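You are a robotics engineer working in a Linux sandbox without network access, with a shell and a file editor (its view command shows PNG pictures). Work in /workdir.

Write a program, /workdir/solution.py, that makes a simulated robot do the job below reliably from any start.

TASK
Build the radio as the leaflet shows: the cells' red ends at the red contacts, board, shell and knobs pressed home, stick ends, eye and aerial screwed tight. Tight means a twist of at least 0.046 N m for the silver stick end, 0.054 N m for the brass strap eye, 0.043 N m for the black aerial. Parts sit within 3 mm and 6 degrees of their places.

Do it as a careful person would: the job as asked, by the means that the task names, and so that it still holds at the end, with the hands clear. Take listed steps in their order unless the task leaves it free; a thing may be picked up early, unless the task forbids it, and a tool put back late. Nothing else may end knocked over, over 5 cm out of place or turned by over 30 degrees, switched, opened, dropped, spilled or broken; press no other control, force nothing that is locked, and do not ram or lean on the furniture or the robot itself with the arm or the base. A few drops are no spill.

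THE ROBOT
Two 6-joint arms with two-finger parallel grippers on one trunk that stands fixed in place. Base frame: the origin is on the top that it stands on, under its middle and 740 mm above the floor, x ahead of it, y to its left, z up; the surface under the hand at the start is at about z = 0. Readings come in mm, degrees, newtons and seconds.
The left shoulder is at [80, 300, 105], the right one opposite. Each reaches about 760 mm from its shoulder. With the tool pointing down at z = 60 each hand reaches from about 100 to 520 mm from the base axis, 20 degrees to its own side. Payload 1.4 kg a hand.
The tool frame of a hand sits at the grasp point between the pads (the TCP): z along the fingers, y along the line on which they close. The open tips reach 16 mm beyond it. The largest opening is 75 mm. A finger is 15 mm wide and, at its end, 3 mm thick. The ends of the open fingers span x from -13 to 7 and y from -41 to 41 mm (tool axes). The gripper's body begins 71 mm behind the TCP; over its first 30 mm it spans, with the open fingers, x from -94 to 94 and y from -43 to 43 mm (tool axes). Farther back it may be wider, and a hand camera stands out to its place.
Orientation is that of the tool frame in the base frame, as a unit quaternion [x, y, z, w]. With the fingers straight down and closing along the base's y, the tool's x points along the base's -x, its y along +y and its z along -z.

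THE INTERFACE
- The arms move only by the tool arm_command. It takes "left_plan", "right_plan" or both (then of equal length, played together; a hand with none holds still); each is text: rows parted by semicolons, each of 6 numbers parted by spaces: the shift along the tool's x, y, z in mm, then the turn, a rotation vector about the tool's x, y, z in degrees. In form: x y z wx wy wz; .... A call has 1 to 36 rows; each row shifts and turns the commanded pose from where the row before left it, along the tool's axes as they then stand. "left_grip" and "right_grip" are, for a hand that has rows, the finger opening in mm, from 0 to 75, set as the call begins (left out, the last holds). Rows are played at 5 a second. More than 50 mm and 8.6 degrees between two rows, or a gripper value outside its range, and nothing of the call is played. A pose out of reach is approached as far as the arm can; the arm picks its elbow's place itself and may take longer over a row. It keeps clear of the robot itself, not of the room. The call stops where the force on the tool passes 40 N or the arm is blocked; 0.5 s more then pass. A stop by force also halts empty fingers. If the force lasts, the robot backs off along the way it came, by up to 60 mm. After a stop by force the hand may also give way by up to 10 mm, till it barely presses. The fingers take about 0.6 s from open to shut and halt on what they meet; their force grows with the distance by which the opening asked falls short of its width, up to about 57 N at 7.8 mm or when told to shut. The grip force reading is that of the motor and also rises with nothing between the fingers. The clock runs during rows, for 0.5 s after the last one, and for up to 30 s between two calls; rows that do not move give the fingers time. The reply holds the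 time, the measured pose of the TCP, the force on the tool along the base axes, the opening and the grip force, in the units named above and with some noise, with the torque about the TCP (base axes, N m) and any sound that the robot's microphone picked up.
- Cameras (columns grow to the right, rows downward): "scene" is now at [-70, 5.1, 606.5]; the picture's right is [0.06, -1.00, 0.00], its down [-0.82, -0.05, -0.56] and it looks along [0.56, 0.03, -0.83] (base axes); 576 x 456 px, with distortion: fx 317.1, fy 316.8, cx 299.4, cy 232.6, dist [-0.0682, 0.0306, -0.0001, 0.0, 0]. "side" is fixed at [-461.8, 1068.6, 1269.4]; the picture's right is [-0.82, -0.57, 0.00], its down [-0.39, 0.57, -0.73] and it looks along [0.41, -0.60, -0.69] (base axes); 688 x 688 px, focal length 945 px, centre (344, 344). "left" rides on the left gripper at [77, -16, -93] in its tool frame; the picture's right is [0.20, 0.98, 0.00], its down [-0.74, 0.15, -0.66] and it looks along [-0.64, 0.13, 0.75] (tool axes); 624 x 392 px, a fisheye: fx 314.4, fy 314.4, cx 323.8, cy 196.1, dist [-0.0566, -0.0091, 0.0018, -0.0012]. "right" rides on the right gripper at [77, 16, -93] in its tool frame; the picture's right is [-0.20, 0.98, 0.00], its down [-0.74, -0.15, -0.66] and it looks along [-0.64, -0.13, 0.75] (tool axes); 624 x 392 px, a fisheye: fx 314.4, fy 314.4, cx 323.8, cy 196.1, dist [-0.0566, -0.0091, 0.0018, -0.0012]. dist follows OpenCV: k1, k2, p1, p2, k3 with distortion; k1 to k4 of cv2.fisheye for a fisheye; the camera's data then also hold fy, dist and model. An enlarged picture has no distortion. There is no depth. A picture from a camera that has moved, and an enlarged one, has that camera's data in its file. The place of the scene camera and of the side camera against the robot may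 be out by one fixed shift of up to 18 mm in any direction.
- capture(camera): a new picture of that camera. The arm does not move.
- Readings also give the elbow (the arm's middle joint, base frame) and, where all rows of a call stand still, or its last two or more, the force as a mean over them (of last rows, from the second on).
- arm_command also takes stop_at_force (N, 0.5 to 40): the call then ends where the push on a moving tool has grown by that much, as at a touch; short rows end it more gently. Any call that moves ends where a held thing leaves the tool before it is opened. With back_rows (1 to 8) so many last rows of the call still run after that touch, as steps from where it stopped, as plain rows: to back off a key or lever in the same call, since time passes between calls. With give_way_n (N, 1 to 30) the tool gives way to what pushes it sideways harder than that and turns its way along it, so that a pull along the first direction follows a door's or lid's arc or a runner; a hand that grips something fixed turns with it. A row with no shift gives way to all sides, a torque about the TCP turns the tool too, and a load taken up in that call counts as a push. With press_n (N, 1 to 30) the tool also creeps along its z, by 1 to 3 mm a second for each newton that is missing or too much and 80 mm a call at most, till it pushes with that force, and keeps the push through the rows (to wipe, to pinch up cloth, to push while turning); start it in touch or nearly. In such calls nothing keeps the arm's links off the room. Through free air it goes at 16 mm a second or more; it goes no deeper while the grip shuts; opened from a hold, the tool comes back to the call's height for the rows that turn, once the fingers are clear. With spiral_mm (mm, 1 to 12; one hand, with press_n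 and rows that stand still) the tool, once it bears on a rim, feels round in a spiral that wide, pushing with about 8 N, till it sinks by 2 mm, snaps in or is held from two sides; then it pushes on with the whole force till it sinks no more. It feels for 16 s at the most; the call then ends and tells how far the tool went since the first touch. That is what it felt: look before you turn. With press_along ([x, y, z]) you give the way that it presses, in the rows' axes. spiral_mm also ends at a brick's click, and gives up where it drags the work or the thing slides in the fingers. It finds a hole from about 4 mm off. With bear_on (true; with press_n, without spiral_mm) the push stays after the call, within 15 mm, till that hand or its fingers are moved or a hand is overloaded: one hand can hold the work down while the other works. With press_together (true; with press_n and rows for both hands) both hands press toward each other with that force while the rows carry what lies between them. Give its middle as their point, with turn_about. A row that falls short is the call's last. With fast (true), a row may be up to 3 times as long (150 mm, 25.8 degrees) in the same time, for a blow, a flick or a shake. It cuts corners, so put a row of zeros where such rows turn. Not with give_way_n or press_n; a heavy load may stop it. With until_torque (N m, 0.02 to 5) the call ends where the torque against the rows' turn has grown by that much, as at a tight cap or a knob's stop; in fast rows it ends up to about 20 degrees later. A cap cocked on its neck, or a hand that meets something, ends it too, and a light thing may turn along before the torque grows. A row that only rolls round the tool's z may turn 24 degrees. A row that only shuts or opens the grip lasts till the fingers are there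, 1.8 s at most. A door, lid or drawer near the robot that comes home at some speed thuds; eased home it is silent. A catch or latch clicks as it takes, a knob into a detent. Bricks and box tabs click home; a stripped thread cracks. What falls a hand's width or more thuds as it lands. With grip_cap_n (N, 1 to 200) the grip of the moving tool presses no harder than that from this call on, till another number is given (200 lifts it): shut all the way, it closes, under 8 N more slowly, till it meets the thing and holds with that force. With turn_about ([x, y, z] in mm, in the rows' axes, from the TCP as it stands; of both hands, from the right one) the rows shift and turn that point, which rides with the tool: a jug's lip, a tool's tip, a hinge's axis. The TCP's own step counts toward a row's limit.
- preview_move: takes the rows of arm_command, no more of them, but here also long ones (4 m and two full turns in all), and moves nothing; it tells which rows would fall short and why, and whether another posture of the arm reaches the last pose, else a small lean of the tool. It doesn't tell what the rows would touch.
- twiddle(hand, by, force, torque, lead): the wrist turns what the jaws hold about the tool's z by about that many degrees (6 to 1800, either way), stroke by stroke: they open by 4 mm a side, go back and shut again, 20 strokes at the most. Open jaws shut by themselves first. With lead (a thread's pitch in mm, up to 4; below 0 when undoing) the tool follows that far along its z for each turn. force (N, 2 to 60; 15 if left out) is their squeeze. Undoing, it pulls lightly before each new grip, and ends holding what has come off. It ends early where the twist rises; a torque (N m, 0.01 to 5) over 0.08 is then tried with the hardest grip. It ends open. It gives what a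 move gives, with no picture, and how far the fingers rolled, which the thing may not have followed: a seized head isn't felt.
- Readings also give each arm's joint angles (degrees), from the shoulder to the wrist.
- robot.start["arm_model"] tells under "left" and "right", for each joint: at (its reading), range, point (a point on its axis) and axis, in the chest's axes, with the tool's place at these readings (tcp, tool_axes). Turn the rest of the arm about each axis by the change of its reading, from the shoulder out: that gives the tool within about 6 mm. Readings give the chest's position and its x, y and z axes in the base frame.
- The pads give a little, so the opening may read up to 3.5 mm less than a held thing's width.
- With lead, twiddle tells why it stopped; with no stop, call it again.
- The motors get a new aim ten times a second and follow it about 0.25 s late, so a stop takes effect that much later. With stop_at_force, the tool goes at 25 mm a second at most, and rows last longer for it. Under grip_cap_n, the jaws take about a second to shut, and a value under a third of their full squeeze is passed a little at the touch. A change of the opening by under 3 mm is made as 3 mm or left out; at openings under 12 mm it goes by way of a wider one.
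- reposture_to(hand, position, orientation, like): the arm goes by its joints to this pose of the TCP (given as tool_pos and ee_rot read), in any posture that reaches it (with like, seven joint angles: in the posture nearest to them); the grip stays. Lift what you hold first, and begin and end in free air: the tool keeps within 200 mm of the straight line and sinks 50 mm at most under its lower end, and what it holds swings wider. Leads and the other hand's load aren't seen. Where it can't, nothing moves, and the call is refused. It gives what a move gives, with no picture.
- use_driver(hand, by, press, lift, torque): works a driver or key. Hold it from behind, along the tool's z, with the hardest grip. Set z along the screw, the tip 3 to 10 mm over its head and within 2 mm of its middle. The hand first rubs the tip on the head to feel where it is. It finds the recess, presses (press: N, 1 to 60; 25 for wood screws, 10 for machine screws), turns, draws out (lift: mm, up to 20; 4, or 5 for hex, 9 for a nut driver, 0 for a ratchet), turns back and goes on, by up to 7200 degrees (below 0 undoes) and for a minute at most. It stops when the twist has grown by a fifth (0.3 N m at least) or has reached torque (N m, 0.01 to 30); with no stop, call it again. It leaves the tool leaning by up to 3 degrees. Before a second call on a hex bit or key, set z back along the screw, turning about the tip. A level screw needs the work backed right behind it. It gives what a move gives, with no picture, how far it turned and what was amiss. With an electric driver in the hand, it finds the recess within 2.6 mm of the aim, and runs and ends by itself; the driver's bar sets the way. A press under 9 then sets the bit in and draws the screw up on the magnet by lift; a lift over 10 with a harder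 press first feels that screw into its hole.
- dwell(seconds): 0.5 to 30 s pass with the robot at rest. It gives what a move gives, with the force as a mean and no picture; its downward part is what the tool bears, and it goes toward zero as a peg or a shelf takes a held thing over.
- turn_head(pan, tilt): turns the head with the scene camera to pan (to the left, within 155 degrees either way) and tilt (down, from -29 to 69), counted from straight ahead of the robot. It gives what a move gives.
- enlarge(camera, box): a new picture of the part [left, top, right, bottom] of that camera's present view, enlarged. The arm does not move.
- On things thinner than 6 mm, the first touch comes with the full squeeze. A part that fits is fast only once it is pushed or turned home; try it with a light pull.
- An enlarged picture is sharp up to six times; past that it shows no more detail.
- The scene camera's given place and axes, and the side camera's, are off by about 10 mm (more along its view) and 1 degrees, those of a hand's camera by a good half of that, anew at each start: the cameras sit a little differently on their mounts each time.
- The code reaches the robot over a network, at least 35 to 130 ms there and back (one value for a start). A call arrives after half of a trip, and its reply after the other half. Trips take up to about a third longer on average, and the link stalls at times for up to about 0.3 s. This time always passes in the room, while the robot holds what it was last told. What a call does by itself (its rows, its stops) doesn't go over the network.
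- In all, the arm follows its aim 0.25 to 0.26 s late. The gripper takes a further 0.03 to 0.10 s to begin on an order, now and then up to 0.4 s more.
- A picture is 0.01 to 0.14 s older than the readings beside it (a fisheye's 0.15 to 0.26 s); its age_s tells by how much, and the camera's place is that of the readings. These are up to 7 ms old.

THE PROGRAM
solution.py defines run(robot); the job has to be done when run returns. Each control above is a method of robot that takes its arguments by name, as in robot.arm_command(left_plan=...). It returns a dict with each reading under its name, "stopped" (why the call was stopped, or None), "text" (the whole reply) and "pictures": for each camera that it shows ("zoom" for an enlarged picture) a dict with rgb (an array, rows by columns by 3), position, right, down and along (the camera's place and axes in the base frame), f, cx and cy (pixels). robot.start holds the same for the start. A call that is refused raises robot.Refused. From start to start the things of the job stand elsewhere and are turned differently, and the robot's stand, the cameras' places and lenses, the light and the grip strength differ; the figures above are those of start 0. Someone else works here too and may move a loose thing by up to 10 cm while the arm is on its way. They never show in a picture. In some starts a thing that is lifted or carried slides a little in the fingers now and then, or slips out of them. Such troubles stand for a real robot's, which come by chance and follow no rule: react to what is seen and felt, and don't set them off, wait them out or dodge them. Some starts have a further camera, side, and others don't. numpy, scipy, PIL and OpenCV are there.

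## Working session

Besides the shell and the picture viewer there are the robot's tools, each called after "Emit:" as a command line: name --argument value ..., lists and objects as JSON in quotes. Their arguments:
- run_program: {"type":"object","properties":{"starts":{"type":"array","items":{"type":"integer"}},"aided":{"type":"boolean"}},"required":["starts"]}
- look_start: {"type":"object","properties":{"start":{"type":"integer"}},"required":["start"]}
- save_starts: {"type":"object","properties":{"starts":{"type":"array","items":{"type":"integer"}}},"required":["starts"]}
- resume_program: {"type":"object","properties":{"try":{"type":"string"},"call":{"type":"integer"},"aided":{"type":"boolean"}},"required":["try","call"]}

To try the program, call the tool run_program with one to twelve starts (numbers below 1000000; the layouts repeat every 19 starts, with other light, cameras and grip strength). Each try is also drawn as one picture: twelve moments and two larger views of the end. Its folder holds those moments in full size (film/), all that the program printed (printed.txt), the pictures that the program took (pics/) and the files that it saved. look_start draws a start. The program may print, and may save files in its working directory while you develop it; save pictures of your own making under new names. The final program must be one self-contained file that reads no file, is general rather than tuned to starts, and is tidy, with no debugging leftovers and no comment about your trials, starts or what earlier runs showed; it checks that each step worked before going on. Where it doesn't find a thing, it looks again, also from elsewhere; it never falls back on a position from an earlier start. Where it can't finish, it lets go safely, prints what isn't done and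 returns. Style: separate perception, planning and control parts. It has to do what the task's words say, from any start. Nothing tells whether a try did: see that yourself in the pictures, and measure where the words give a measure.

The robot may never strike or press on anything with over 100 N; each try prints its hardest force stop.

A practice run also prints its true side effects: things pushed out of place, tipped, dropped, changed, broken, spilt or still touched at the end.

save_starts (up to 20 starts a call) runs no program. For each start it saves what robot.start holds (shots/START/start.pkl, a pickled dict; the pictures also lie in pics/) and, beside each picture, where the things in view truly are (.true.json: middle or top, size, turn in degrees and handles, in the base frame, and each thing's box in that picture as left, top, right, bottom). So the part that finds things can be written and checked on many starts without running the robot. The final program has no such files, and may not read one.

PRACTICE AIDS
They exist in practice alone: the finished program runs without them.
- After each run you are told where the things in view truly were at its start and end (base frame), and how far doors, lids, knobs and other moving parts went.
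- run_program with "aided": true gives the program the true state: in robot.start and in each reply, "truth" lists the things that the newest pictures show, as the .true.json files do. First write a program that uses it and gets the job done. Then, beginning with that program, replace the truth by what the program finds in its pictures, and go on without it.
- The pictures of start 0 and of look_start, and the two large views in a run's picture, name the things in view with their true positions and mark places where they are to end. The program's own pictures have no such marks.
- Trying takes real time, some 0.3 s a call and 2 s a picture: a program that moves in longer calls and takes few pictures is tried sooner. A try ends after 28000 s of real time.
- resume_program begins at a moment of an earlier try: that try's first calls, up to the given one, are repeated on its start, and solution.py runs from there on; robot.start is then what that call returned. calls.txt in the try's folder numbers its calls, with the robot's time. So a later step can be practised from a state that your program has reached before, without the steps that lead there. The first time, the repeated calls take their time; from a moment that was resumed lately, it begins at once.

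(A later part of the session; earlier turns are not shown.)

```bash
cd /workdir; cat src/h_arms.py src/i_calibration.py; sed -n 1,220p src/k_plan.py
```

```text
# ======================================================================
# Arms: kinematics
#
# Joint angles q are turn, shoulder, elbow, wrist pitch, wrist yaw and
# roll. All functions here take whole arrays of postures or poses.
# ======================================================================

JOINT_RANGE = np.array([[-148, -88, 2, -88, 2, -118], [173, 118, 175, 88, 178, 118]], float)


def turns_about(axis, angles):
    """Rotation matrices about axis 0, 1 or 2."""
    a, b = (axis + 1) % 3, (axis + 2) % 3
    R = np.zeros(np.shape(angles) + (3, 3))
    R[..., axis, axis] = 1
    R[..., a, a] = R[..., b, b] = np.cos(np.radians(angles))
    R[..., b, a] = np.sin(np.radians(angles))
    R[..., a, b] = -R[..., b, a]
    return R


def poses(positions, R):
    T = np.zeros(positions.shape[:-1] + (4, 4))
    T[..., :3, :3], T[..., :3, 3], T[..., 3, 3] = R, positions, 1
    return T


def joint_margin(q):
    """Degrees left to the nearest end of a joint's range; far below zero if out of reach."""
    return np.nan_to_num(np.minimum(q - JOINT_RANGE[0], JOINT_RANGE[1] - q).min(axis=-1), nan=-99)


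class Arm:
    """An arm's links, with as much of its errors as is known."""

    SHOULDER, TCP = np.array([20.0, 0, 105]), np.array([-44.0, 0, -166.3])
    UPPER, FOREARM, BEND, WRIST = 264.0, 252.24, 13.76, 74.0
    MASSES = (1.3, 1.0, 0.5, 0.4, 0.7)  # kg, of the links after the shoulder

    def __init__(self, side, errors=np.zeros((4, 6))):
        self.side = side
        self.sign = 1 if side == 'right' else -1
        self.set_errors(errors)

    def set_errors(self, errors):
        """Rows: the joints' offsets, their sag per N m, the step of the camera's mount and that of the base."""
        self.offsets, self.softness, self.mount_step, base_step = errors
        self.base, self.base_axes = np.array([60, -300 * self.sign, 0]) + base_step[:3], turn(base_step[3:])

    def chain(self, q):
        """The places of shoulder, elbow and the two wrist joints, the axes of all joints, and the tool's pose."""
        q = np.moveaxis(q + self.offsets, -1, 0)
        turned = self.base_axes @ turns_about(2, self.sign * q[0])
        shoulder = self.base + turned @ self.SHOULDER
        elbow = shoulder + self.UPPER * (turned @ turns_about(1, q[1]))[..., 2]
        wrist = elbow + self.FOREARM * (turned @ turns_about(1, q[1] + q[2] - self.BEND))[..., 2]
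        pitched = turned @ turns_about(1, q[1] + q[2] + q[3] - 180)
        palm = wrist - self.WRIST * pitched[..., 2]
        yawed = pitched @ turns_about(0, self.sign * (90 - q[4]))
        rolled = yawed @ turns_about(2, -self.sign * q[5])
        axes = [self.sign * turned[..., 2]] + 3 * [turned[..., 1]] + [-self.sign * pitched[..., 0], -self.sign * yawed[..., 2]]
        return [shoulder, elbow, wrist, palm], axes, poses(palm + rolled @ self.TCP, rolled @ DOWN)

    def forward(self, q):
        return self.chain(q)[2]

    def backward(self, T):
        """The joint angles, elbow up, for these poses of the tool; NaN where the arm is too short."""
        R = self.base_axes.T @ T[..., :3, :3] @ DOWN
        palm = (T[..., :3, 3] - self.base) @ self.base_axes - R @ self.TCP
        swing = np.degrees(np.arctan2(palm[..., 1], palm[..., 0]))
        M = turns_about(2, -swing) @ R
        pitch = np.arctan2(M[..., 0, 2], M[..., 2, 2])
        out = np.hypot(palm[..., 0], palm[..., 1]) + self.WRIST * np.sin(pitch) - self.SHOULDER[0]
        up = palm[..., 2] + self.WRIST * np.cos(pitch) - self.SHOULDER[2]
        cosine = (out ** 2 + up ** 2 - self.UPPER ** 2 - self.FOREARM ** 2) / (2 * self.UPPER * self.FOREARM)
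        bend = np.arccos(np.where(np.abs(cosine) <= 1, cosine, np.nan))
        lift = np.arctan2(out, up) - np.arctan2(self.FOREARM * np.sin(bend), self.UPPER + self.FOREARM * np.cos(bend))
        lift, bend = np.degrees(lift), np.degrees(bend) + self.BEND
        yaw = 90 + self.sign * np.degrees(np.arcsin(np.clip(M[..., 1, 2], -1, 1)))
        roll = -self.sign * np.degrees(np.arctan2(M[..., 1, 0], M[..., 1, 1]))
        pitch = np.degrees(pitch) + 180 - lift - bend
        return np.stack([self.sign * swing, lift, bend, pitch, yaw, roll], axis=-1) - self.offsets

    def sag(self, q):
        """How far each joint gives under the arm's own weight."""
        (shoulder, elbow, wrist, palm), axes, T = self.chain(q)
        centres = [(shoulder + elbow) / 2, (elbow + wrist) / 2, wrist, palm, (T @ [-40, 0, -100, 1])[..., :3]]
        torques = [0 * palm[..., 0]]
        for k, joint in enumerate([shoulder, elbow, wrist, palm, palm]):
            lever = sum(mass * (centre - joint) for mass, centre in zip(self.MASSES[k:], centres[k:]))
            torques.append((axes[k + 1] * np.cross(lever, -9.81e-3 * Z)).sum(axis=-1))
        return self.softness * np.stack(torques, axis=-1)


# ======================================================================
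# Arms: correcting the readings by sight
# ======================================================================

def carried(T):
    """The matrix that turns a small step of a frame into the step of pose T, which rides on that frame."""
    back = T[:3, :3].T
    return np.block([[back, np.radians(back @ np.cross(np.eye(3), T[:3, 3]).T)], [np.zeros((3, 3)), back]])


class Calibration:
    """The errors of both arms and the place of the radio, estimated together from the hands' cameras."""

    USUAL_ERRORS = [(0, 0.2, 0, 0, 0, 0), (0, 0.04, 0.06, 0.34, 1.05, 0.2), (0, 0, 0, 0, 0, 0), (0, 0, -0.8, 0, -0.8, 0)]
    ERROR_SPREADS = [(0.7, 0.5, 0.7, 1.6, 1.8, 1.8), (0.01, 0.03, 0.06, 0.1, 0.25, 0.3), (6, 6, 6, 0.7, 0.7, 0.7),
                     (6, 4, 1.2, 0.3, 0.35, 0.01)]
    USUAL = np.r_[np.ravel(2 * USUAL_ERRORS), 0, 0, 0]
    SPREADS = np.r_[np.ravel(2 * ERROR_SPREADS), 25, 25, 2]
    UNEXPLAINED = np.diag(np.repeat((0.3, 0.07), 3) ** 2)

    def __init__(self, stated_mounts):
        """stated_mounts gives for each arm the pose of its camera in the tool's frame, as the robot tells it."""
        self.stated_mounts, self.arms = stated_mounts, list(stated_mounts)
        self.rough_radio = np.eye(4)
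        self.covariance = np.diag(self.SPREADS ** 2)
        self.views = []
        self._adopt(self.USUAL)

    def _places(self, arm):
        return 24 * self.arms.index(arm) + np.arange(24).reshape(4, 6)

    def _adopt(self, values):
        self.values = values
        for arm in self.arms:
            arm.set_errors(values[self._places(arm)])

    def mount(self, arm):
        return stepped(self.stated_mounts[arm], arm.mount_step)

    @property
    def radio(self):
        x, y, yaw = self.values[-3:]
        return self.rough_radio @ pose((x, y, 0), rot_z(yaw))

    def _expected(self, arm, read):
        """The camera's pose against the radio at these joint readings, or against the tool if there are none."""
        if read is None:
            return self.mount(arm)
        return inverse(self.radio) @ arm.forward(read + arm.sag(read)) @ self.mount(arm)

    def slopes(self, arm, read):
        """How the expected pose of the camera steps with each of the estimated values."""
        values, centre = self.values, self._expected(arm, read)
        slopes = np.zeros(centre.shape[:-2] + (6, len(values)))
        for k in [*self._places(arm).ravel(), -3, -2, -1]:
            self._adopt(values + 0.01 * np.eye(len(values))[k])
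            D = np.linalg.solve(centre, self._expected(arm, read))
            slopes[..., k] = np.concatenate([D[..., :3, 3], np.degrees(D[..., [2, 0, 1], [1, 2, 0]])], axis=-1) / 0.01
        self._adopt(values)
        return slopes

    def add_view(self, arm, read, camera, fit):
        """Takes in a fit of the radio, or of the fingers if read is None, made with the camera at this pose."""
        seen = inverse(fit.T) @ camera
        covariance = np.linalg.inv(fit.information + 1e-3 * np.eye(6))
        if read is None:
            covariance += np.diag([0.6, 0.2, 0.8, 0.2, 0.2, 0.3]) ** 2
        covariance = carried(seen) @ covariance @ carried(seen).T + self.UNEXPLAINED * (read is not None)
        self.views.append((arm, read, seen, np.linalg.inv(covariance)))
        slopes = [self.slopes(*view[:2]) for view in self.views]
        for _ in range(3):
            information, gradient = np.diag(self.SPREADS ** -2), (self.USUAL - self.values) / self.SPREADS ** 2
            for (arm, read, seen, weight), slope in zip(self.views, slopes):
                miss = step_between(self._expected(arm, read), seen)
                weight = weight / max(1, miss @ weight @ miss / 30) ** 0.5
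                information += slope.T @ weight @ slope
                gradient += slope.T @ weight @ miss
            self.covariance = np.linalg.inv(information)
            self._adopt(self.values + self.covariance @ gradient)

    def doubt(self, slopes):
        """How much a view with these slopes would tell."""
        spread = slopes @ self.covariance @ slopes.swapaxes(-1, -2) + self.UNEXPLAINED
        return np.linalg.slogdet(spread)[1] - np.linalg.slogdet(self.UNEXPLAINED)[1]


# ======================================================================
# Planning: room for the hand
# ======================================================================

TIP = 16.0  # how far the fingertips reach past the TCP
# The finger, from its tip back: z, x of its slanted edge, thickness, level of the margin that it needs.
FINGER = [(16, -6, 3, 0), (12, -9, 3.7, 0), (7, -13, 4.5, 0), (1, -18, 5.5, 1), (-9, -27, 7.2, 1), (-19, -35, 11, 2),
          (-30, -45, 15, 2), (-41, -61, 19.5, 2), (-52, -78, 25, 2), (-62, -94, 30, 3)]
# For ever wider margins: the room wanted under the fingertips and under the rest, and the cost of lacking it.
CROWDING = [(1.2, 3.0, np.inf), (1.7, 5.0, 4.0), (2.2, 8.0, 2.0), (2.2, 11.0, 0.7)]
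LEAST_JOINT_MARGIN = 3.5


@functools.lru_cache(maxsize=256)
def hand_points(arm, narrowest, widest):
    """Points on the hand, in the tool's frame, while it opens from one width to another, and their margin levels."""
    rows = []
    for z, back, thickness, level in FINGER:
        pitch = 4 + 4 * level + 4 * (level > 1)
        outer = widest / 2 + thickness
        for x in np.linspace(back, 7, int(np.ceil((7 - back) / pitch)) + 1):
            for y in np.linspace(narrowest / 2 + 1, outer, int(np.ceil((outer - narrowest / 2 - 1) / pitch)) + 1):
                rows += [(x, y, z, level), (x, -y, z, level)]
    rows += [(x, y, z, 3) for x in np.linspace(-94, 10, 6) for y in (-43, -15, 15, 43) for z in (-71, -105)]
    rows += [(x, arm.sign * y, z, 3) for x, z in [(35, -100), (62, -90), (78, -80), (94, -95)] for y in (3, 29)]
    rows += [(-44 + x, y, -145, 4) for x, y, _ in 35 * circle(6)]
    rows = np.array(rows)
    return rows[:, :3], rows[:, 3].astype(int)


def crowding(heights, tools, points, levels):
    """For each pose of the tool, a cost for how near its points come to other things; infinite if they touch."""
    world = points @ tools[:, :3, :3].swapaxes(1, 2) + tools[:, None, :3, 3]
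    cost = np.zeros(len(tools))
    suspects = np.arange(len(tools))
    for wider, (under_tips, under_rest, price) in reversed(list(enumerate(CROWDING))):
        room = world[suspects, :, 2] - heights.height(world[suspects], levels + wider)
        suspects = suspects[(room < np.where(levels == 0, under_tips, under_rest)).any(axis=1)]
        cost[suspects] += price
    return cost


def distance_to_line(points, a, b):
    along = np.clip(((points - a) * (b - a)).sum(axis=-1) / ((b - a) ** 2).sum(axis=-1), 0, 1)
    return norm(points - a - along[..., None] * (b - a))


def room_to_itself(arm, q):
    """Roughly how far the hand and wrist stay from the robot's own base, upper arm and mast."""
    (shoulder, elbow, wrist, palm), _, T = arm.chain(q)
    balls = [((T @ np.r_[centre, 1])[..., :3], radius) for centre, radius in
             [((0, 0, 0), 12), ((-42, 0, -63), 64), ((80, 18 * arm.sign, -95), 14)]] + [(palm, 40), (wrist, 56)]
    body = [(arm.base, arm.base + 90 * Z, 72), (shoulder, elbow, 40), (0 * Z, 28 * Z, 68), (90 * Z, 600 * Z - 80 * X, 22)]
    return np.min([distance_to_line(centre, a, b) - radius - girth for centre, radius in balls for a, b, girth in body], axis=0)


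def strain(arm, q):
    """A cost for postures near the ends of the joints' ranges or near the robot itself; infinite if past them."""
    cost = np.full(len(q), np.inf)
    margin = joint_margin(q)
    fine = margin > LEAST_JOINT_MARGIN
    room = room_to_itself(arm, q[fine])
    cost[fine] = ((np.maximum(12 - margin[fine], 0) / 6) ** 2 + (np.maximum(45 - q[fine, 2], 0) / 12) ** 2
                  + np.where(room > 0, np.maximum(25 - room, 0) / 4, np.inf))
    return cost


def links_touch(arm, q, heights):
    """For each posture: does the elbow, forearm or wrist come too near to anything?"""
    (_, elbow, wrist, palm), _, _ = arm.chain(q)
    centres = np.stack([elbow, (elbow + wrist) / 2, wrist, palm], axis=1)
    points = centres[:, :, None] + 43 * circle(8) - 35 * Z
    return (points[..., 2] < heights.height(points, 4)).any(axis=(1, 2))


# ======================================================================
# Planning: grasps, and the legs by which a part gets to its seat
# ======================================================================

HOVER = 45.0       # the hand looks at a part from so far back
LIFT = 22.0        # a held part is lifted and lowered straight over this height
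TAKE_GAP = 5.0     # room between each finger and the part before they close
RELEASE_GAP = 2.5  # the same after they have let go
LEAN = 10.0        # a steeply held part is set down leaning by so much, and settles
LEG_COST = 14.0
LEAST_STROKE = 50  # an arm that can turn a part by less at a time is not given a thread


@dataclass(eq=False)
class Grasp:
    T: np.ndarray  # the tool's pose in the part's frame
    width: float
    slant: float   # the angle between the fingers and the part's own down
    cost: float


@dataclass
class Leg:
    """One carry of a part, from where it lies to a place on the table or to its seat."""
    arm: Arm
    grasp: Grasp
    take: np.ndarray  # the tool's poses at both ends
    put: np.ndarray
    last: bool
    cost: float


@functools.lru_cache(maxsize=None)
def grasps_of(kind):
    upright = [(0, 1), (0, 0.6), (15, 0.7), (30, 0.4)]
    steep = [(slant, share) for slant in (45, 52, 135, 142) for share in (0, 0.4)]
    lying = [(90, 1), (90, 0.6), (72, 0.6), (108, 0.6)]
    ways = lying + steep + [(58, 0.3), (122, 0.3)] if kind is CELL else upright
    if kind is not CELL and len(kind.rests) > 1:
        ways = ways + steep + lying + [(180, 0.6)]
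    grasps = []
    for hold, (slant, share) in itertools.product(kind.holds, ways):
        across = X if hold.closing is None else np.array(hold.closing)
        for side, way in itertools.product((1, -1) if kind.spins == 1 else (1,), (1, -1) if slant % 180 else (1,)):
            along = turn(way * slant * across) @ -Z
            R = np.c_[np.cross(side * across, along), side * across, along]
            T = pose(hold.centre + (share * hold.depth - TIP) * along, R)
            grasps.append(Grasp(T, hold.width, slant, 2.5 * (1 - share) + hold.width / 50))
    return grasps


def twins(kind, T):
    """The poses that are the same as T to the fingers."""
    if kind.spins or abs(T[2, 2]) > 0.8:
        count = kind.spins or 24
        return [T @ pose(R=rot_z(360 * k / count)) for k in range(count)]
    level = T @ pose(R=rot_z(90 + heading(T[2, :3])))
    return [level, level @ pose(R=rot_z(180))]


def leaned(tools, grasps, kind):
    """The tool's poses for setting down, turned toward upright where they are steep."""
    tools = tools.copy()
    if kind is not AERIAL:
        for k in np.flatnonzero(tools[:, 2, 2] > -np.cos(np.radians(40))):
            tools[k] = tools[k] @ leaning_step(kind, grasps[k], np.sign(tools[k, 2, 0]))
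            tools[k, 2, 3] += np.sin(np.radians(LEAN)) * grasps[k].width / 2
    return tools


@functools.lru_cache(maxsize=None)
def leaning_step(kind, grasp, way):
    middle = pose(apply(inverse(grasp.T), kind.middle))
    return middle @ pose(R=rot_y(-way * LEAN)) @ inverse(middle)


class Access:
    """What it costs each arm to take or put a part at each of some places with each grasp."""

    def __init__(self, arms, kind, places, heights, purpose, barred=(), grasps=None):
        grasps = np.array(grasps or grasps_of(kind))
        alike = [twins(kind, T) for T in places]
        owners = np.repeat(np.arange(len(places)), [len(group) for group in alike])
        tools = np.concatenate(alike)[:, None] @ np.array([grasp.T for grasp in grasps])
        steepest = {'take': 50, 'put': 60, 'seat': 21 if kind.fastening == 'set' else 17 if kind is AERIAL else 5}[purpose]
        twin, grasp = np.nonzero((tools[..., 2, 2] < -np.cos(np.radians(steepest))) & (np.abs(tools[..., 2, 1]) < 0.33))
        tools = leaned(tools[twin, grasp], grasps[grasp], kind) if purpose == 'put' else tools[twin, grasp]
        self.costs = np.full((len(places), len(arms), len(grasps)), np.inf)
        self.tools = np.zeros(self.costs.shape + (4, 4))
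        for a, arm in enumerate(arms):
            costs = self._costs(kind, arm, tools, grasps[grasp], heights, purpose, barred)
            if purpose == 'seat' and kind.fastening == 'screw':
                stroke = 2 * len(screwing_stroke(arm, kind, places[0], heights))
                costs += THREAD_TURN / stroke if stroke >= LEAST_STROKE else np.inf
            order = np.argsort(-costs)
            self.costs[owners[twin[order]], a, grasp[order]] = costs[order]
            self.tools[owners[twin[order]], a, grasp[order]] = tools[order]

    @staticmethod
    def _costs(kind, arm, tools, grasps, heights, purpose, barred):
        q = arm.backward(tools)
        tilt = np.degrees(np.arccos(np.clip(-tools[:, 2, 2], -1, 1)))
        costs = strain(arm, q) + (tilt / (6 if purpose == 'seat' else 25)) ** 2 + 8 * np.abs(tools[:, 2, 1])
        costs += (q[:, 5] / 100) ** 2 * (4 if purpose == 'seat' and kind.fastening == 'screw' else 0.5)
        hovers = poses(tools[:, :3, 3] - HOVER * tools[:, :3, 2], tools[:, :3, :3])
        lifted = poses(tools[:, :3, 3] + (LIFT + kind.entry * (purpose == 'seat')) * Z, tools[:, :3, :3])
        costs += 0.5 * strain(arm, arm.backward(hovers)) + 0.5 * strain(arm, arm.backward(lifted))
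        for other, T in barred:
            if other is arm:
                alike = np.einsum('nij,ij->n', tools[:, :3, :3], T[:3, :3]) > 1 + 2 * np.cos(np.radians(12))
                costs[alike & (norm(tools[:, :3, 3] - T[:3, 3]) < 12)] = np.inf
        costs[np.isnan(costs)] = np.inf
        for ends in (tools, hovers):
            fine = np.flatnonzero(costs < np.inf)
            costs[fine[links_touch(arm, arm.backward(ends[fine]), heights)]] = np.inf
        widths = np.array([grasp.width for grasp in grasps])
        raised = poses(tools[:, :3, 3] + kind.spare * Z * (purpose == 'seat'), tools[:, :3, :3])
        for width in set(widths):
            chosen = np.flatnonzero((widths == width) & (costs < np.inf))
            points = hand_points(arm, width, width + 2 * (TAKE_GAP if purpose == 'take' else RELEASE_GAP))
            costs[chosen] += crowding(heights, raised[chosen], *points)
            chosen = chosen[costs[chosen] < np.inf]
            costs[chosen] += 0.5 * crowding(heights, hovers[chosen], *points)
        return costs


def free_spots(kind, bench, heights, count=26):
    """Level, empty spots on the mat and the table before it, spread over where the hands work best."""
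    spots = np.array([(x, y, 0) for x in range(130, 480, 10) for y in range(-340, 480, 10)], float)
    spots[:, 2] = heights.floor(spots)
    flat = norm((kind.corners - kind.middle)[:, :2]).max() if kind in (AERIAL, FRONT) else kind.radius
    around = spots[:, None] + np.vstack([r * circle(int(r / 2) + 6) for r in np.linspace(0, flat + 4, int(flat / 8) + 2)])
    level = (heights.floor(around) > spots[:, 2:] - 0.5).all(axis=1) & (spots[:, 2] < MAT_TOP + 0.5)
    spots = spots[level & (heights.height(around, 3) < spots[:, 2:] + 0.5).all(axis=1)]
    openness = (heights.height(spots[:, None] + np.vstack([r * circle(12) for r in (30, 60, 90)]), 4) < 15).mean(axis=1)
    reach = np.sort([np.abs(norm(spots - arm.base) - 310) for arm in bench.arms], axis=0)
    merit = 3 * openness - reach[0] / 100 - np.minimum(reach[1], 200) / 150 + (spots[:, 2] > 0)
    chosen = []
    while len(chosen) < count and np.isfinite(merit).any():
        chosen.append(spots[merit.argmax()])
        merit[norm(spots - chosen[-1]) < 42] = -np.inf
    return chosen
```

```bash
cd /workdir; sed -n 221,401p src/k_plan.py; cat src/m_rig.py
```

```text
def resting_places(kind, T, spots):
    """Poses in which the part, now at pose T, could be set down on these spots."""
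    natural = kind.rests[0]
    rests = [natural] if abs(T[2, :3] @ natural if kind is CELL else max(T[2, 2], 0)) > 0.8 or kind is CELL else kind.rests
    places = []
    for up in [up for up in rests if up[2] > -0.5 and (kind.spins or not up[1])]:
        period = 360 if up[2] < 0.5 else 360 / kind.spins if kind.spins else 20
        for yaw in np.arange(0, period, 20):
            R = rot_z(yaw) @ turn_onto(up, Z)
            low = ((kind.corners - kind.middle) @ R[2]).min()
            places += [pose(spot - low * Z - R @ kind.middle, R) for spot in spots]
    return places


def stopovers(kind, T, seating, bench, heights, barred):
    """Places on the table for a part that is now at pose T, the Access to them, and the cost of the way on from each.

    seating holds what it costs to seat the part with each arm and grasp.
    """
    places = resting_places(kind, T, free_spots(kind, bench, heights))
    if not places:
        raise Setback(f'there is no free place for the {kind.name}')
    takes = Access(bench.arms, kind, places, heights, 'take', barred).costs + [grasp.cost for grasp in grasps_of(kind)]
    puts = Access(bench.arms, kind, places, heights, 'put', barred)
    onward = seating
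    for _ in range(3):
        from_place = LEG_COST + (takes + onward).min(axis=(1, 2))
        onward = np.minimum(seating, (puts.costs + from_place[:, None, None]).min(axis=0))
    return places, puts, from_place


def plan_leg(part, seat, bench, barred, near=None):
    """The first leg of the cheapest way to the seat, or None.

    barred lists (arm, tool pose) pairs to stay away from; near is such a pair for a hand that is already there.
    """
    arms, kind, heights = bench.arms, part.kind, bench.heights(without=part)
    source = Access(arms, kind, [part.T], heights, 'take', barred)
    goal = Access(arms, kind, [seat], heights, 'seat', barred)
    first = source.costs[0] + [grasp.cost for grasp in grasps_of(kind)]
    if not part.sure:
        first += 6 * (np.abs(source.tools[0, ..., :3, 2] @ part.T[:3, 2]) < 0.5)
    if near:
        turned = 3 - np.einsum('gij,ij->g', source.tools[0, arms.index(near[0]), :, :3, :3], near[1][:3, :3])
        first[arms.index(near[0])] -= 2.5 * (turned < 0.06) + 1

    def leg(a, g, put, last, cost):
        return Leg(arms[a], grasps_of(kind)[g], source.tools[0, a, g], put, last, cost) if cost < np.inf else None

    totals = first + goal.costs[0]
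    a, g = np.unravel_index(totals.argmin(), totals.shape)
    best = leg(a, g, goal.tools[0, a, g], True, totals[a, g])
    if totals[a, g] < LEG_COST + 2 + first.min() + goal.costs.min() or first.min() == np.inf:
        return best
    _, puts, onward = stopovers(kind, part.T, goal.costs[0], bench, heights, barred)
    totals = first + puts.costs + onward[:, None, None]
    place, a, g = np.unravel_index(totals.argmin(), totals.shape)
    if best is None or totals[place, a, g] < best.cost:
        return leg(a, g, puts.tools[place, a, g], False, totals[place, a, g])
    return best


def plan_put(kind, T, arm, grasp, seat, bench, barred):
    """The tool's pose for setting down a part that is held at pose T, where it can best be taken again."""
    heights = bench.heights()
    seating = Access(bench.arms, kind, [seat], heights, 'seat', barred).costs[0]
    places, _, onward = stopovers(kind, T, seating, bench, heights, barred)
    puts = Access([arm], kind, places, heights, 'put', barred, [grasp])
    totals = puts.costs[:, 0, 0] + np.minimum(onward, 20 * LEG_COST)
    if totals.min() == np.inf:
        raise Setback(f'the {kind.name} cannot be set down as it is held')
    return puts.tools[totals.argmin(), 0, 0]


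# ======================================================================
# Planning: paths
# ======================================================================

def between(a, b, pitch=3.0):
    """Postures from a to b, evenly in the joints."""
    return np.linspace(a, b, int(np.abs(b - a).max() / pitch) + 2)


def straight(A, B, pitch=8.0):
    """Poses of the tool on the straight way from A to B."""
    step = step_between(A, B)
    count = int(max(norm(step[:3]) / pitch, norm(step[3:]) / 4)) + 1
    return np.array([stepped(A, step * k / count) for k in range(count + 1)])


def rising(arm, T, height):
    """Postures that take the tool straight up from T, tilting outward only as far as the arm's reach asks."""
    postures, tilts = [arm.backward(T)], np.arange(0, 70, 1.5)
    pitch_axis = rot_z(arm.sign * postures[0][0]) @ Y
    turns = np.array([turn(-tilt * pitch_axis) for tilt in tilts]) @ T[:3, :3]
    least = min(LEAST_JOINT_MARGIN, joint_margin(postures[0]) - 0.5)
    for z in np.arange(T[2, 3] + 10, height + 10, 10):
        q = arm.backward(poses(np.tile([*T[:2, 3], z], (len(turns), 1)), turns))
        fine = np.flatnonzero((joint_margin(q) >= least) & (q[:, 2] > min(30, postures[0][2])))
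        if not len(fine):
            break
        postures.append(q[fine[0]])
        turns = turns[fine[0]:]
    return np.array(postures)


def plan_route(arm, start, goal, heights, opening, load=None):
    """Stretches of postures from one pose of the tool to another, no higher than is needed; None if there is no way.

    load holds points of a held part, in the tool's frame.
    """
    points, levels = hand_points(arm, round(opening), round(opening))
    if load is not None:
        points, levels = np.vstack([points, load]), np.r_[levels, np.ones(len(load), int)]
    at_ends = crowding(heights, np.array([start, goal]), points, levels).max()

    def cost_of(up, across, down):
        everything = np.vstack([up, across, down])
        room = room_to_itself(arm, everything)
        if links_touch(arm, everything, heights).any() or room.min() < min(5, room[0] - 1, room[-1] - 1):
            return np.inf
        tools = arm.forward(across)
        away = np.minimum(norm(tools[:, :3, 3] - start[:3, 3]), norm(tools[:, :3, 3] - goal[:3, 3]))
        tools[:, 2, 3] -= np.clip(away / 3 - 2, 0, 8)
        far = crowding(heights, tools[away > 30], points, np.maximum(levels, 2)).max(initial=0)
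        near = crowding(heights, tools[(away > 4) & (away <= 30)], points, levels).max(initial=0)
        return max(far, near - min(at_ends, 7))

    best = (np.inf, None)
    for via, height in itertools.product([None, (0, 95, 65, 90), (15, 70, 45, 90)], (0, 70, 90, 110, 130, 155, 185, 220)):
        up, down = rising(arm, start, height), rising(arm, goal, height)[::-1]
        halfway = (up[-1] + down[0]) / 2
        stops = [up[-1], np.r_[halfway[0], via, halfway[5]], down[0]] if via else [up[-1], down[0]]
        across = np.vstack([between(a, b, 1.5) for a, b in zip(stops, stops[1:])])
        cost = cost_of(up, across, down) + bool(via)
        if cost < best[0]:
            best = (cost, [stretch for stretch in (up, across, down) if len(stretch) > 1])
        if best[0] <= bool(via):
            break
    return best[1]


def circling(arm, T, axis, heights, opening):
    """The postures, two degrees apart, through which the tool can turn clockwise about an upright axis.

    Returns them with the index of the one at pose T.
    """
    spins = np.arange(-240, 241, 2)
    tools = pose(axis) @ poses(np.zeros((len(spins), 3)), turns_about(2, -spins)) @ pose(-axis) @ T
    q, here = arm.backward(tools), len(spins) // 2
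    fine = strain(arm, q) < np.inf
    fine[fine] = ~links_touch(arm, q[fine], heights)
    fine[fine] = crowding(heights, tools[fine] + 1.5 * UPWARD, *hand_points(arm, opening, opening)) < np.inf
    fine[here] = True
    blocked = np.r_[-1, np.flatnonzero(~fine), len(spins)]
    first, end = blocked[blocked < here].max() + 1, blocked[blocked > here].min()
    return q[first:end], here - first


def screwing_stroke(arm, kind, T, heights):
    """The postures of the longest clockwise turn that the upright tool can give a part at pose T."""
    hold = kind.holds[0]
    point = T[:3, 3] + (hold.centre[2] - hold.depth / 2 + TIP) * Z
    tools = np.array([pose(point, rot_z(yaw) @ DOWN) for yaw in range(0, 360, 60)])
    tools = tools[strain(arm, arm.backward(tools)) < np.inf]
    strokes = [circling(arm, tool, point, heights, hold.width + 2 * TAKE_GAP)[0] for tool in tools]
    return max(strokes, key=len, default=np.zeros((0, 6)))


def calibration_postures(arm, calibration, heights, count=300):
    """Clear postures of many kinds from which the hand's camera sees the whole back shell."""
    draws = np.random.default_rng(0).uniform([-30, -40, 45, 0, 45, -112], [110, 50, 140, 82, 135, 112], (60000, 6))
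    tools = arm.forward(draws)
    sight = np.linalg.solve(tools, np.r_[calibration.radio[:3, 3], 1][:, None])[:, :3, 0] - calibration.mount(arm)[:3, 3]
    seen = ((unit(sight) @ unit([-0.3, -0.1 * arm.sign, 1]) > np.cos(np.radians(14))) & (norm(sight) > 210)
            & ((tools[:, :3, :3] @ unit(sight)[..., None])[:, 2, 0] < -0.5) & (norm(sight) < 430) & (tools[:, 2, 3] > 135))
    q = draws[seen]
    q = q[(strain(arm, q) < 2) & ~links_touch(arm, q, heights)]
    points, levels = hand_points(arm, 75, 75)
    return q[crowding(heights, arm.forward(q) - 105 * UPWARD, points, levels + 3) < np.inf][:count]


# ======================================================================
# Control: moves and pictures
# ======================================================================

FRICTION_PLAY = np.array([0.6, 0.8, 1.0, 1.0, 0.6, 1.0])  # a joint has to be turned so far to be sure to follow


def plan_text(rows):
    return '; '.join(' '.join(f'{value:.3f}' for value in row) for row in rows)


def rows_along(start, path, pace, easing):
    """Rows from the start through a dense path of poses, each at most pace mm long, and ever shorter if easing."""
    rows, last = [], start
    for T, following in zip(path, [*path[1:], None]):
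        step = None if following is None else step_between(last, following)
        longest = min(pace, 1 + 0.4 * norm(path[-1][:3, 3] - last[:3, 3])) if easing else pace
        if step is None or norm(step[:3]) > longest or norm(step[3:]) > 8.3:
            for U in straight(last, T, 45)[1:] if norm(step_between(last, T)[3:]) > 8.5 else [T]:
                rows.append(step_between(last, U))
                last = U
    return rows


def zoom_box(lens, camera, point, radius):
    """The part of a camera's plain picture that holds a ball around a point."""
    centre = apply(inverse(camera), point)
    pixel, half = lens.pixels(centre)[0], radius * lens.focal[0] / norm(centre)
    pixel = np.clip(pixel, half / 2, lens.size - half / 2)
    return [int(v) for v in np.r_[np.maximum(pixel - half, 0), np.minimum(pixel + half, lens.size)]]


class Rig:
    """The robot, with its latest readings and what is known of its errors."""

    def __init__(self, robot):
        self.robot, self.readings = robot, robot.start
        self.heard = ''  # the sounds since this was last cleared
        pictures = robot.start['pictures']
        self.hands = {arm: Hand(self, arm, Lens(pictures[arm.side])) for arm in (Arm('left'), Arm('right'))}
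        self.calibration = Calibration({arm: inverse(hand.read_pose) @ camera_pose(pictures[arm.side])
                                        for arm, hand in self.hands.items()})
        self.scene_lens, self.scene_camera = Lens(pictures['scene']), camera_pose(pictures['scene'])

    def call(self, control, **arguments):
        try:
            reply = getattr(self.robot, control)(**arguments)
        except self.robot.Refused as refusal:
            raise Setback(f'{control} was refused: {refusal}') from refusal
        if 'left_tool_pos' in reply:
            self.readings = reply
        self.heard += ' '.join(line for line in reply['text'].splitlines() if 'heard' in line)
        return reply

    def scene_picture(self, point, radius):
        box = zoom_box(self.scene_lens, self.scene_camera, point, radius)
        return Picture(self.call('enlarge', camera='scene', box=box)['pictures']['zoom'], self.scene_camera)


class Hand:
    """One arm with its gripper and camera. All poses given to it are true ones, not readings."""

    def __init__(self, rig, arm, lens):
        self.rig, self.arm, self.lens = rig, arm, lens
        self.ideal = Arm(arm.side)  # the arm as the robot's readings have it
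        self.parked = False

    def reading(self, name):
        return self.rig.readings[f'{self.arm.side}_{name}']

    @property
    def read_pose(self):
        return pose(self.reading('tool_pos'), Rotation.from_quat(self.reading('ee_rot')).as_matrix())

    @property
    def joints(self):
        read = self.ideal.backward(self.read_pose)
        return read + self.arm.sag(read)

    @property
    def T(self):
        return self.arm.forward(self.joints)

    @property
    def width(self):
        return self.reading('width')

    def picture(self, point, radius):
        """An enlarged picture of a ball around a point; it also notes the joint readings and the tool's pose."""
        calibration = self.rig.calibration
        box = zoom_box(self.lens, self.T @ calibration.mount(self.arm), point, radius)
        data = self.rig.call('enlarge', camera=self.arm.side, box=box)['pictures']['zoom']
        read = self.ideal.backward(camera_pose(data) @ inverse(calibration.stated_mounts[self.arm]))
        tool = self.arm.forward(read + self.arm.sag(read))
        picture = Picture(data, tool @ calibration.mount(self.arm), [(finger_shape(round(2 * self.width) / 2), tool, -0.4)])
        picture.read, picture.tool = read, tool
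        return picture

    def commands(self, postures):
        """The poses to ask for, so that the arm comes to these postures."""
        return self.ideal.forward(postures - self.arm.sag(postures))

    def rows(self, stretches, pace, easing=False):
        """Rows along stretches of postures, with a halt after each."""
        rows, last = [], self.read_pose
        for postures in stretches:
            if not np.isfinite(postures).all():
                raise Setback('a pose is out of reach')
            path = self.commands(postures)
            rows += rows_along(last, path, pace, easing) + [np.zeros(6)]
            last = path[-1]
        return rows

    def play(self, rows, opening=None, **options):
        self.parked = False
        if opening is not None:
            options[f'{self.arm.side}_grip'] = float(np.clip(opening, 0, 75))
        for first in range(0, len(rows), 36):
            reply = self.rig.call('arm_command', **{f'{self.arm.side}_plan': plan_text(rows[first:first + 36])}, **options)
            if reply['stopped'] or 'out of reach' in reply['text']:
                break
        return reply

    def follow(self, stretches, opening=None, pace=42.0):
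        """A move through free air."""
        reply = self.play(self.rows(stretches, pace) + [np.zeros(6)], opening)
        miss = step_between(self.T, self.arm.forward(stretches[-1][-1]))
        if reply['stopped'] or norm(miss[:3]) > 15 or norm(miss[3:]) > 6:
            raise Setback(f'the {self.arm.side} arm stopped short: {reply["stopped"] or "out of reach"}')

    def line_to(self, T):
        return [self.arm.backward(straight(self.T, T, 0.5))]

    def go_straight(self, T, opening=None, pace=15.0):
        self.follow(self.line_to(T), opening, pace)

    def ease_to(self, T, opening=None):
        """Goes straight to T, slowly over the last millimetres, where the joints' friction then lags evenly."""
        self.play(self.rows(self.line_to(T), 12, easing=True), opening)

    def approach(self, T, back, free=False):
        """Backs off and comes slowly to T, which makes up for the miss of a like approach before.

        If the tool is free to swerve, every joint is moved, so that its friction and play end up as before.
        """
        goal = self.arm.backward(T)
        away = self.arm.backward(shifted(T, 4 * back)) - goal
        if not np.isfinite(away).all():
            raise Setback('a pose is out of reach')
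        away = np.where(away > -0.05, 1, -1) * np.maximum(np.abs(away), FRICTION_PLAY * free)
        path = [self.read_pose, *self.commands(np.linspace(goal + away, goal, 5))]
        rows = [step_between(A, B) for A, B in zip(path, path[1:])]
        self.play([rows[0], np.zeros(6), *rows[1:], np.zeros(6)])

    def settle_at(self, T, tolerance, back):
        """Comes to rest at T, within a tolerance across and along the way back."""
        for _ in range(4):
            miss = self.T[:3, 3] - T[:3, 3]
            if norm(np.cross(miss, back)) < tolerance[0] and abs(miss @ back) < tolerance[1]:
                return
            self.approach(T, back)

    def feel_to(self, T, force):
        """Goes straight toward T until the tool is pushed back with this force. True if it met something."""
        return bool(self.play(self.rows(self.line_to(T), 2.5), stop_at_force=force)['stopped'])

    def pushing(self, force):
        """The options of a move that pushes straight down with this force."""
        return {'press_n': force, 'press_along': [float(v) for v in -self.T[2, :3]]}

    def press(self, force, seconds, **options):
        """Pushes straight down, from a touch or nearly."""
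        return self.play([np.zeros(6)] * round(5 * seconds), **self.pushing(force), **options)

    def twist(self, postures, torque, **options):
        """Turns through these postures until it takes this torque. Returns the angle, and whether the torque came."""
        before = self.T
        rows = [step_between(A, B) for A, B in itertools.pairwise(self.commands(postures[::4]))]
        stopped = self.play(rows, until_torque=torque, **options)['stopped']
        if stopped and 'torque' not in stopped:
            raise Setback(f'the turn was stopped: {stopped}')
        return (heading(before[:, 1]) - heading(self.T[:, 1]) + 60) % 360 - 60, bool(stopped)

    def ease_off(self):
        """Takes back a push, so that the hand stays where it is when the fingers open."""
        self.press(1.5, 1.2)

    def grip(self, opening, **options):
        return self.play([np.zeros(6)], opening, **options)

    def falls_short(self, stretches):
        """Would the robot refuse part of this way, to keep clear of itself?"""
        path = np.vstack(stretches)
        path = self.commands(path[np.linspace(0, len(path) - 1, 24).astype(int)])
        rows = [step_between(A, B) for A, B in zip([self.read_pose, *path], path)]
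        return 'fall short' in self.rig.call('preview_move', **{f'{self.arm.side}_plan': plan_text(rows)})['text']
```

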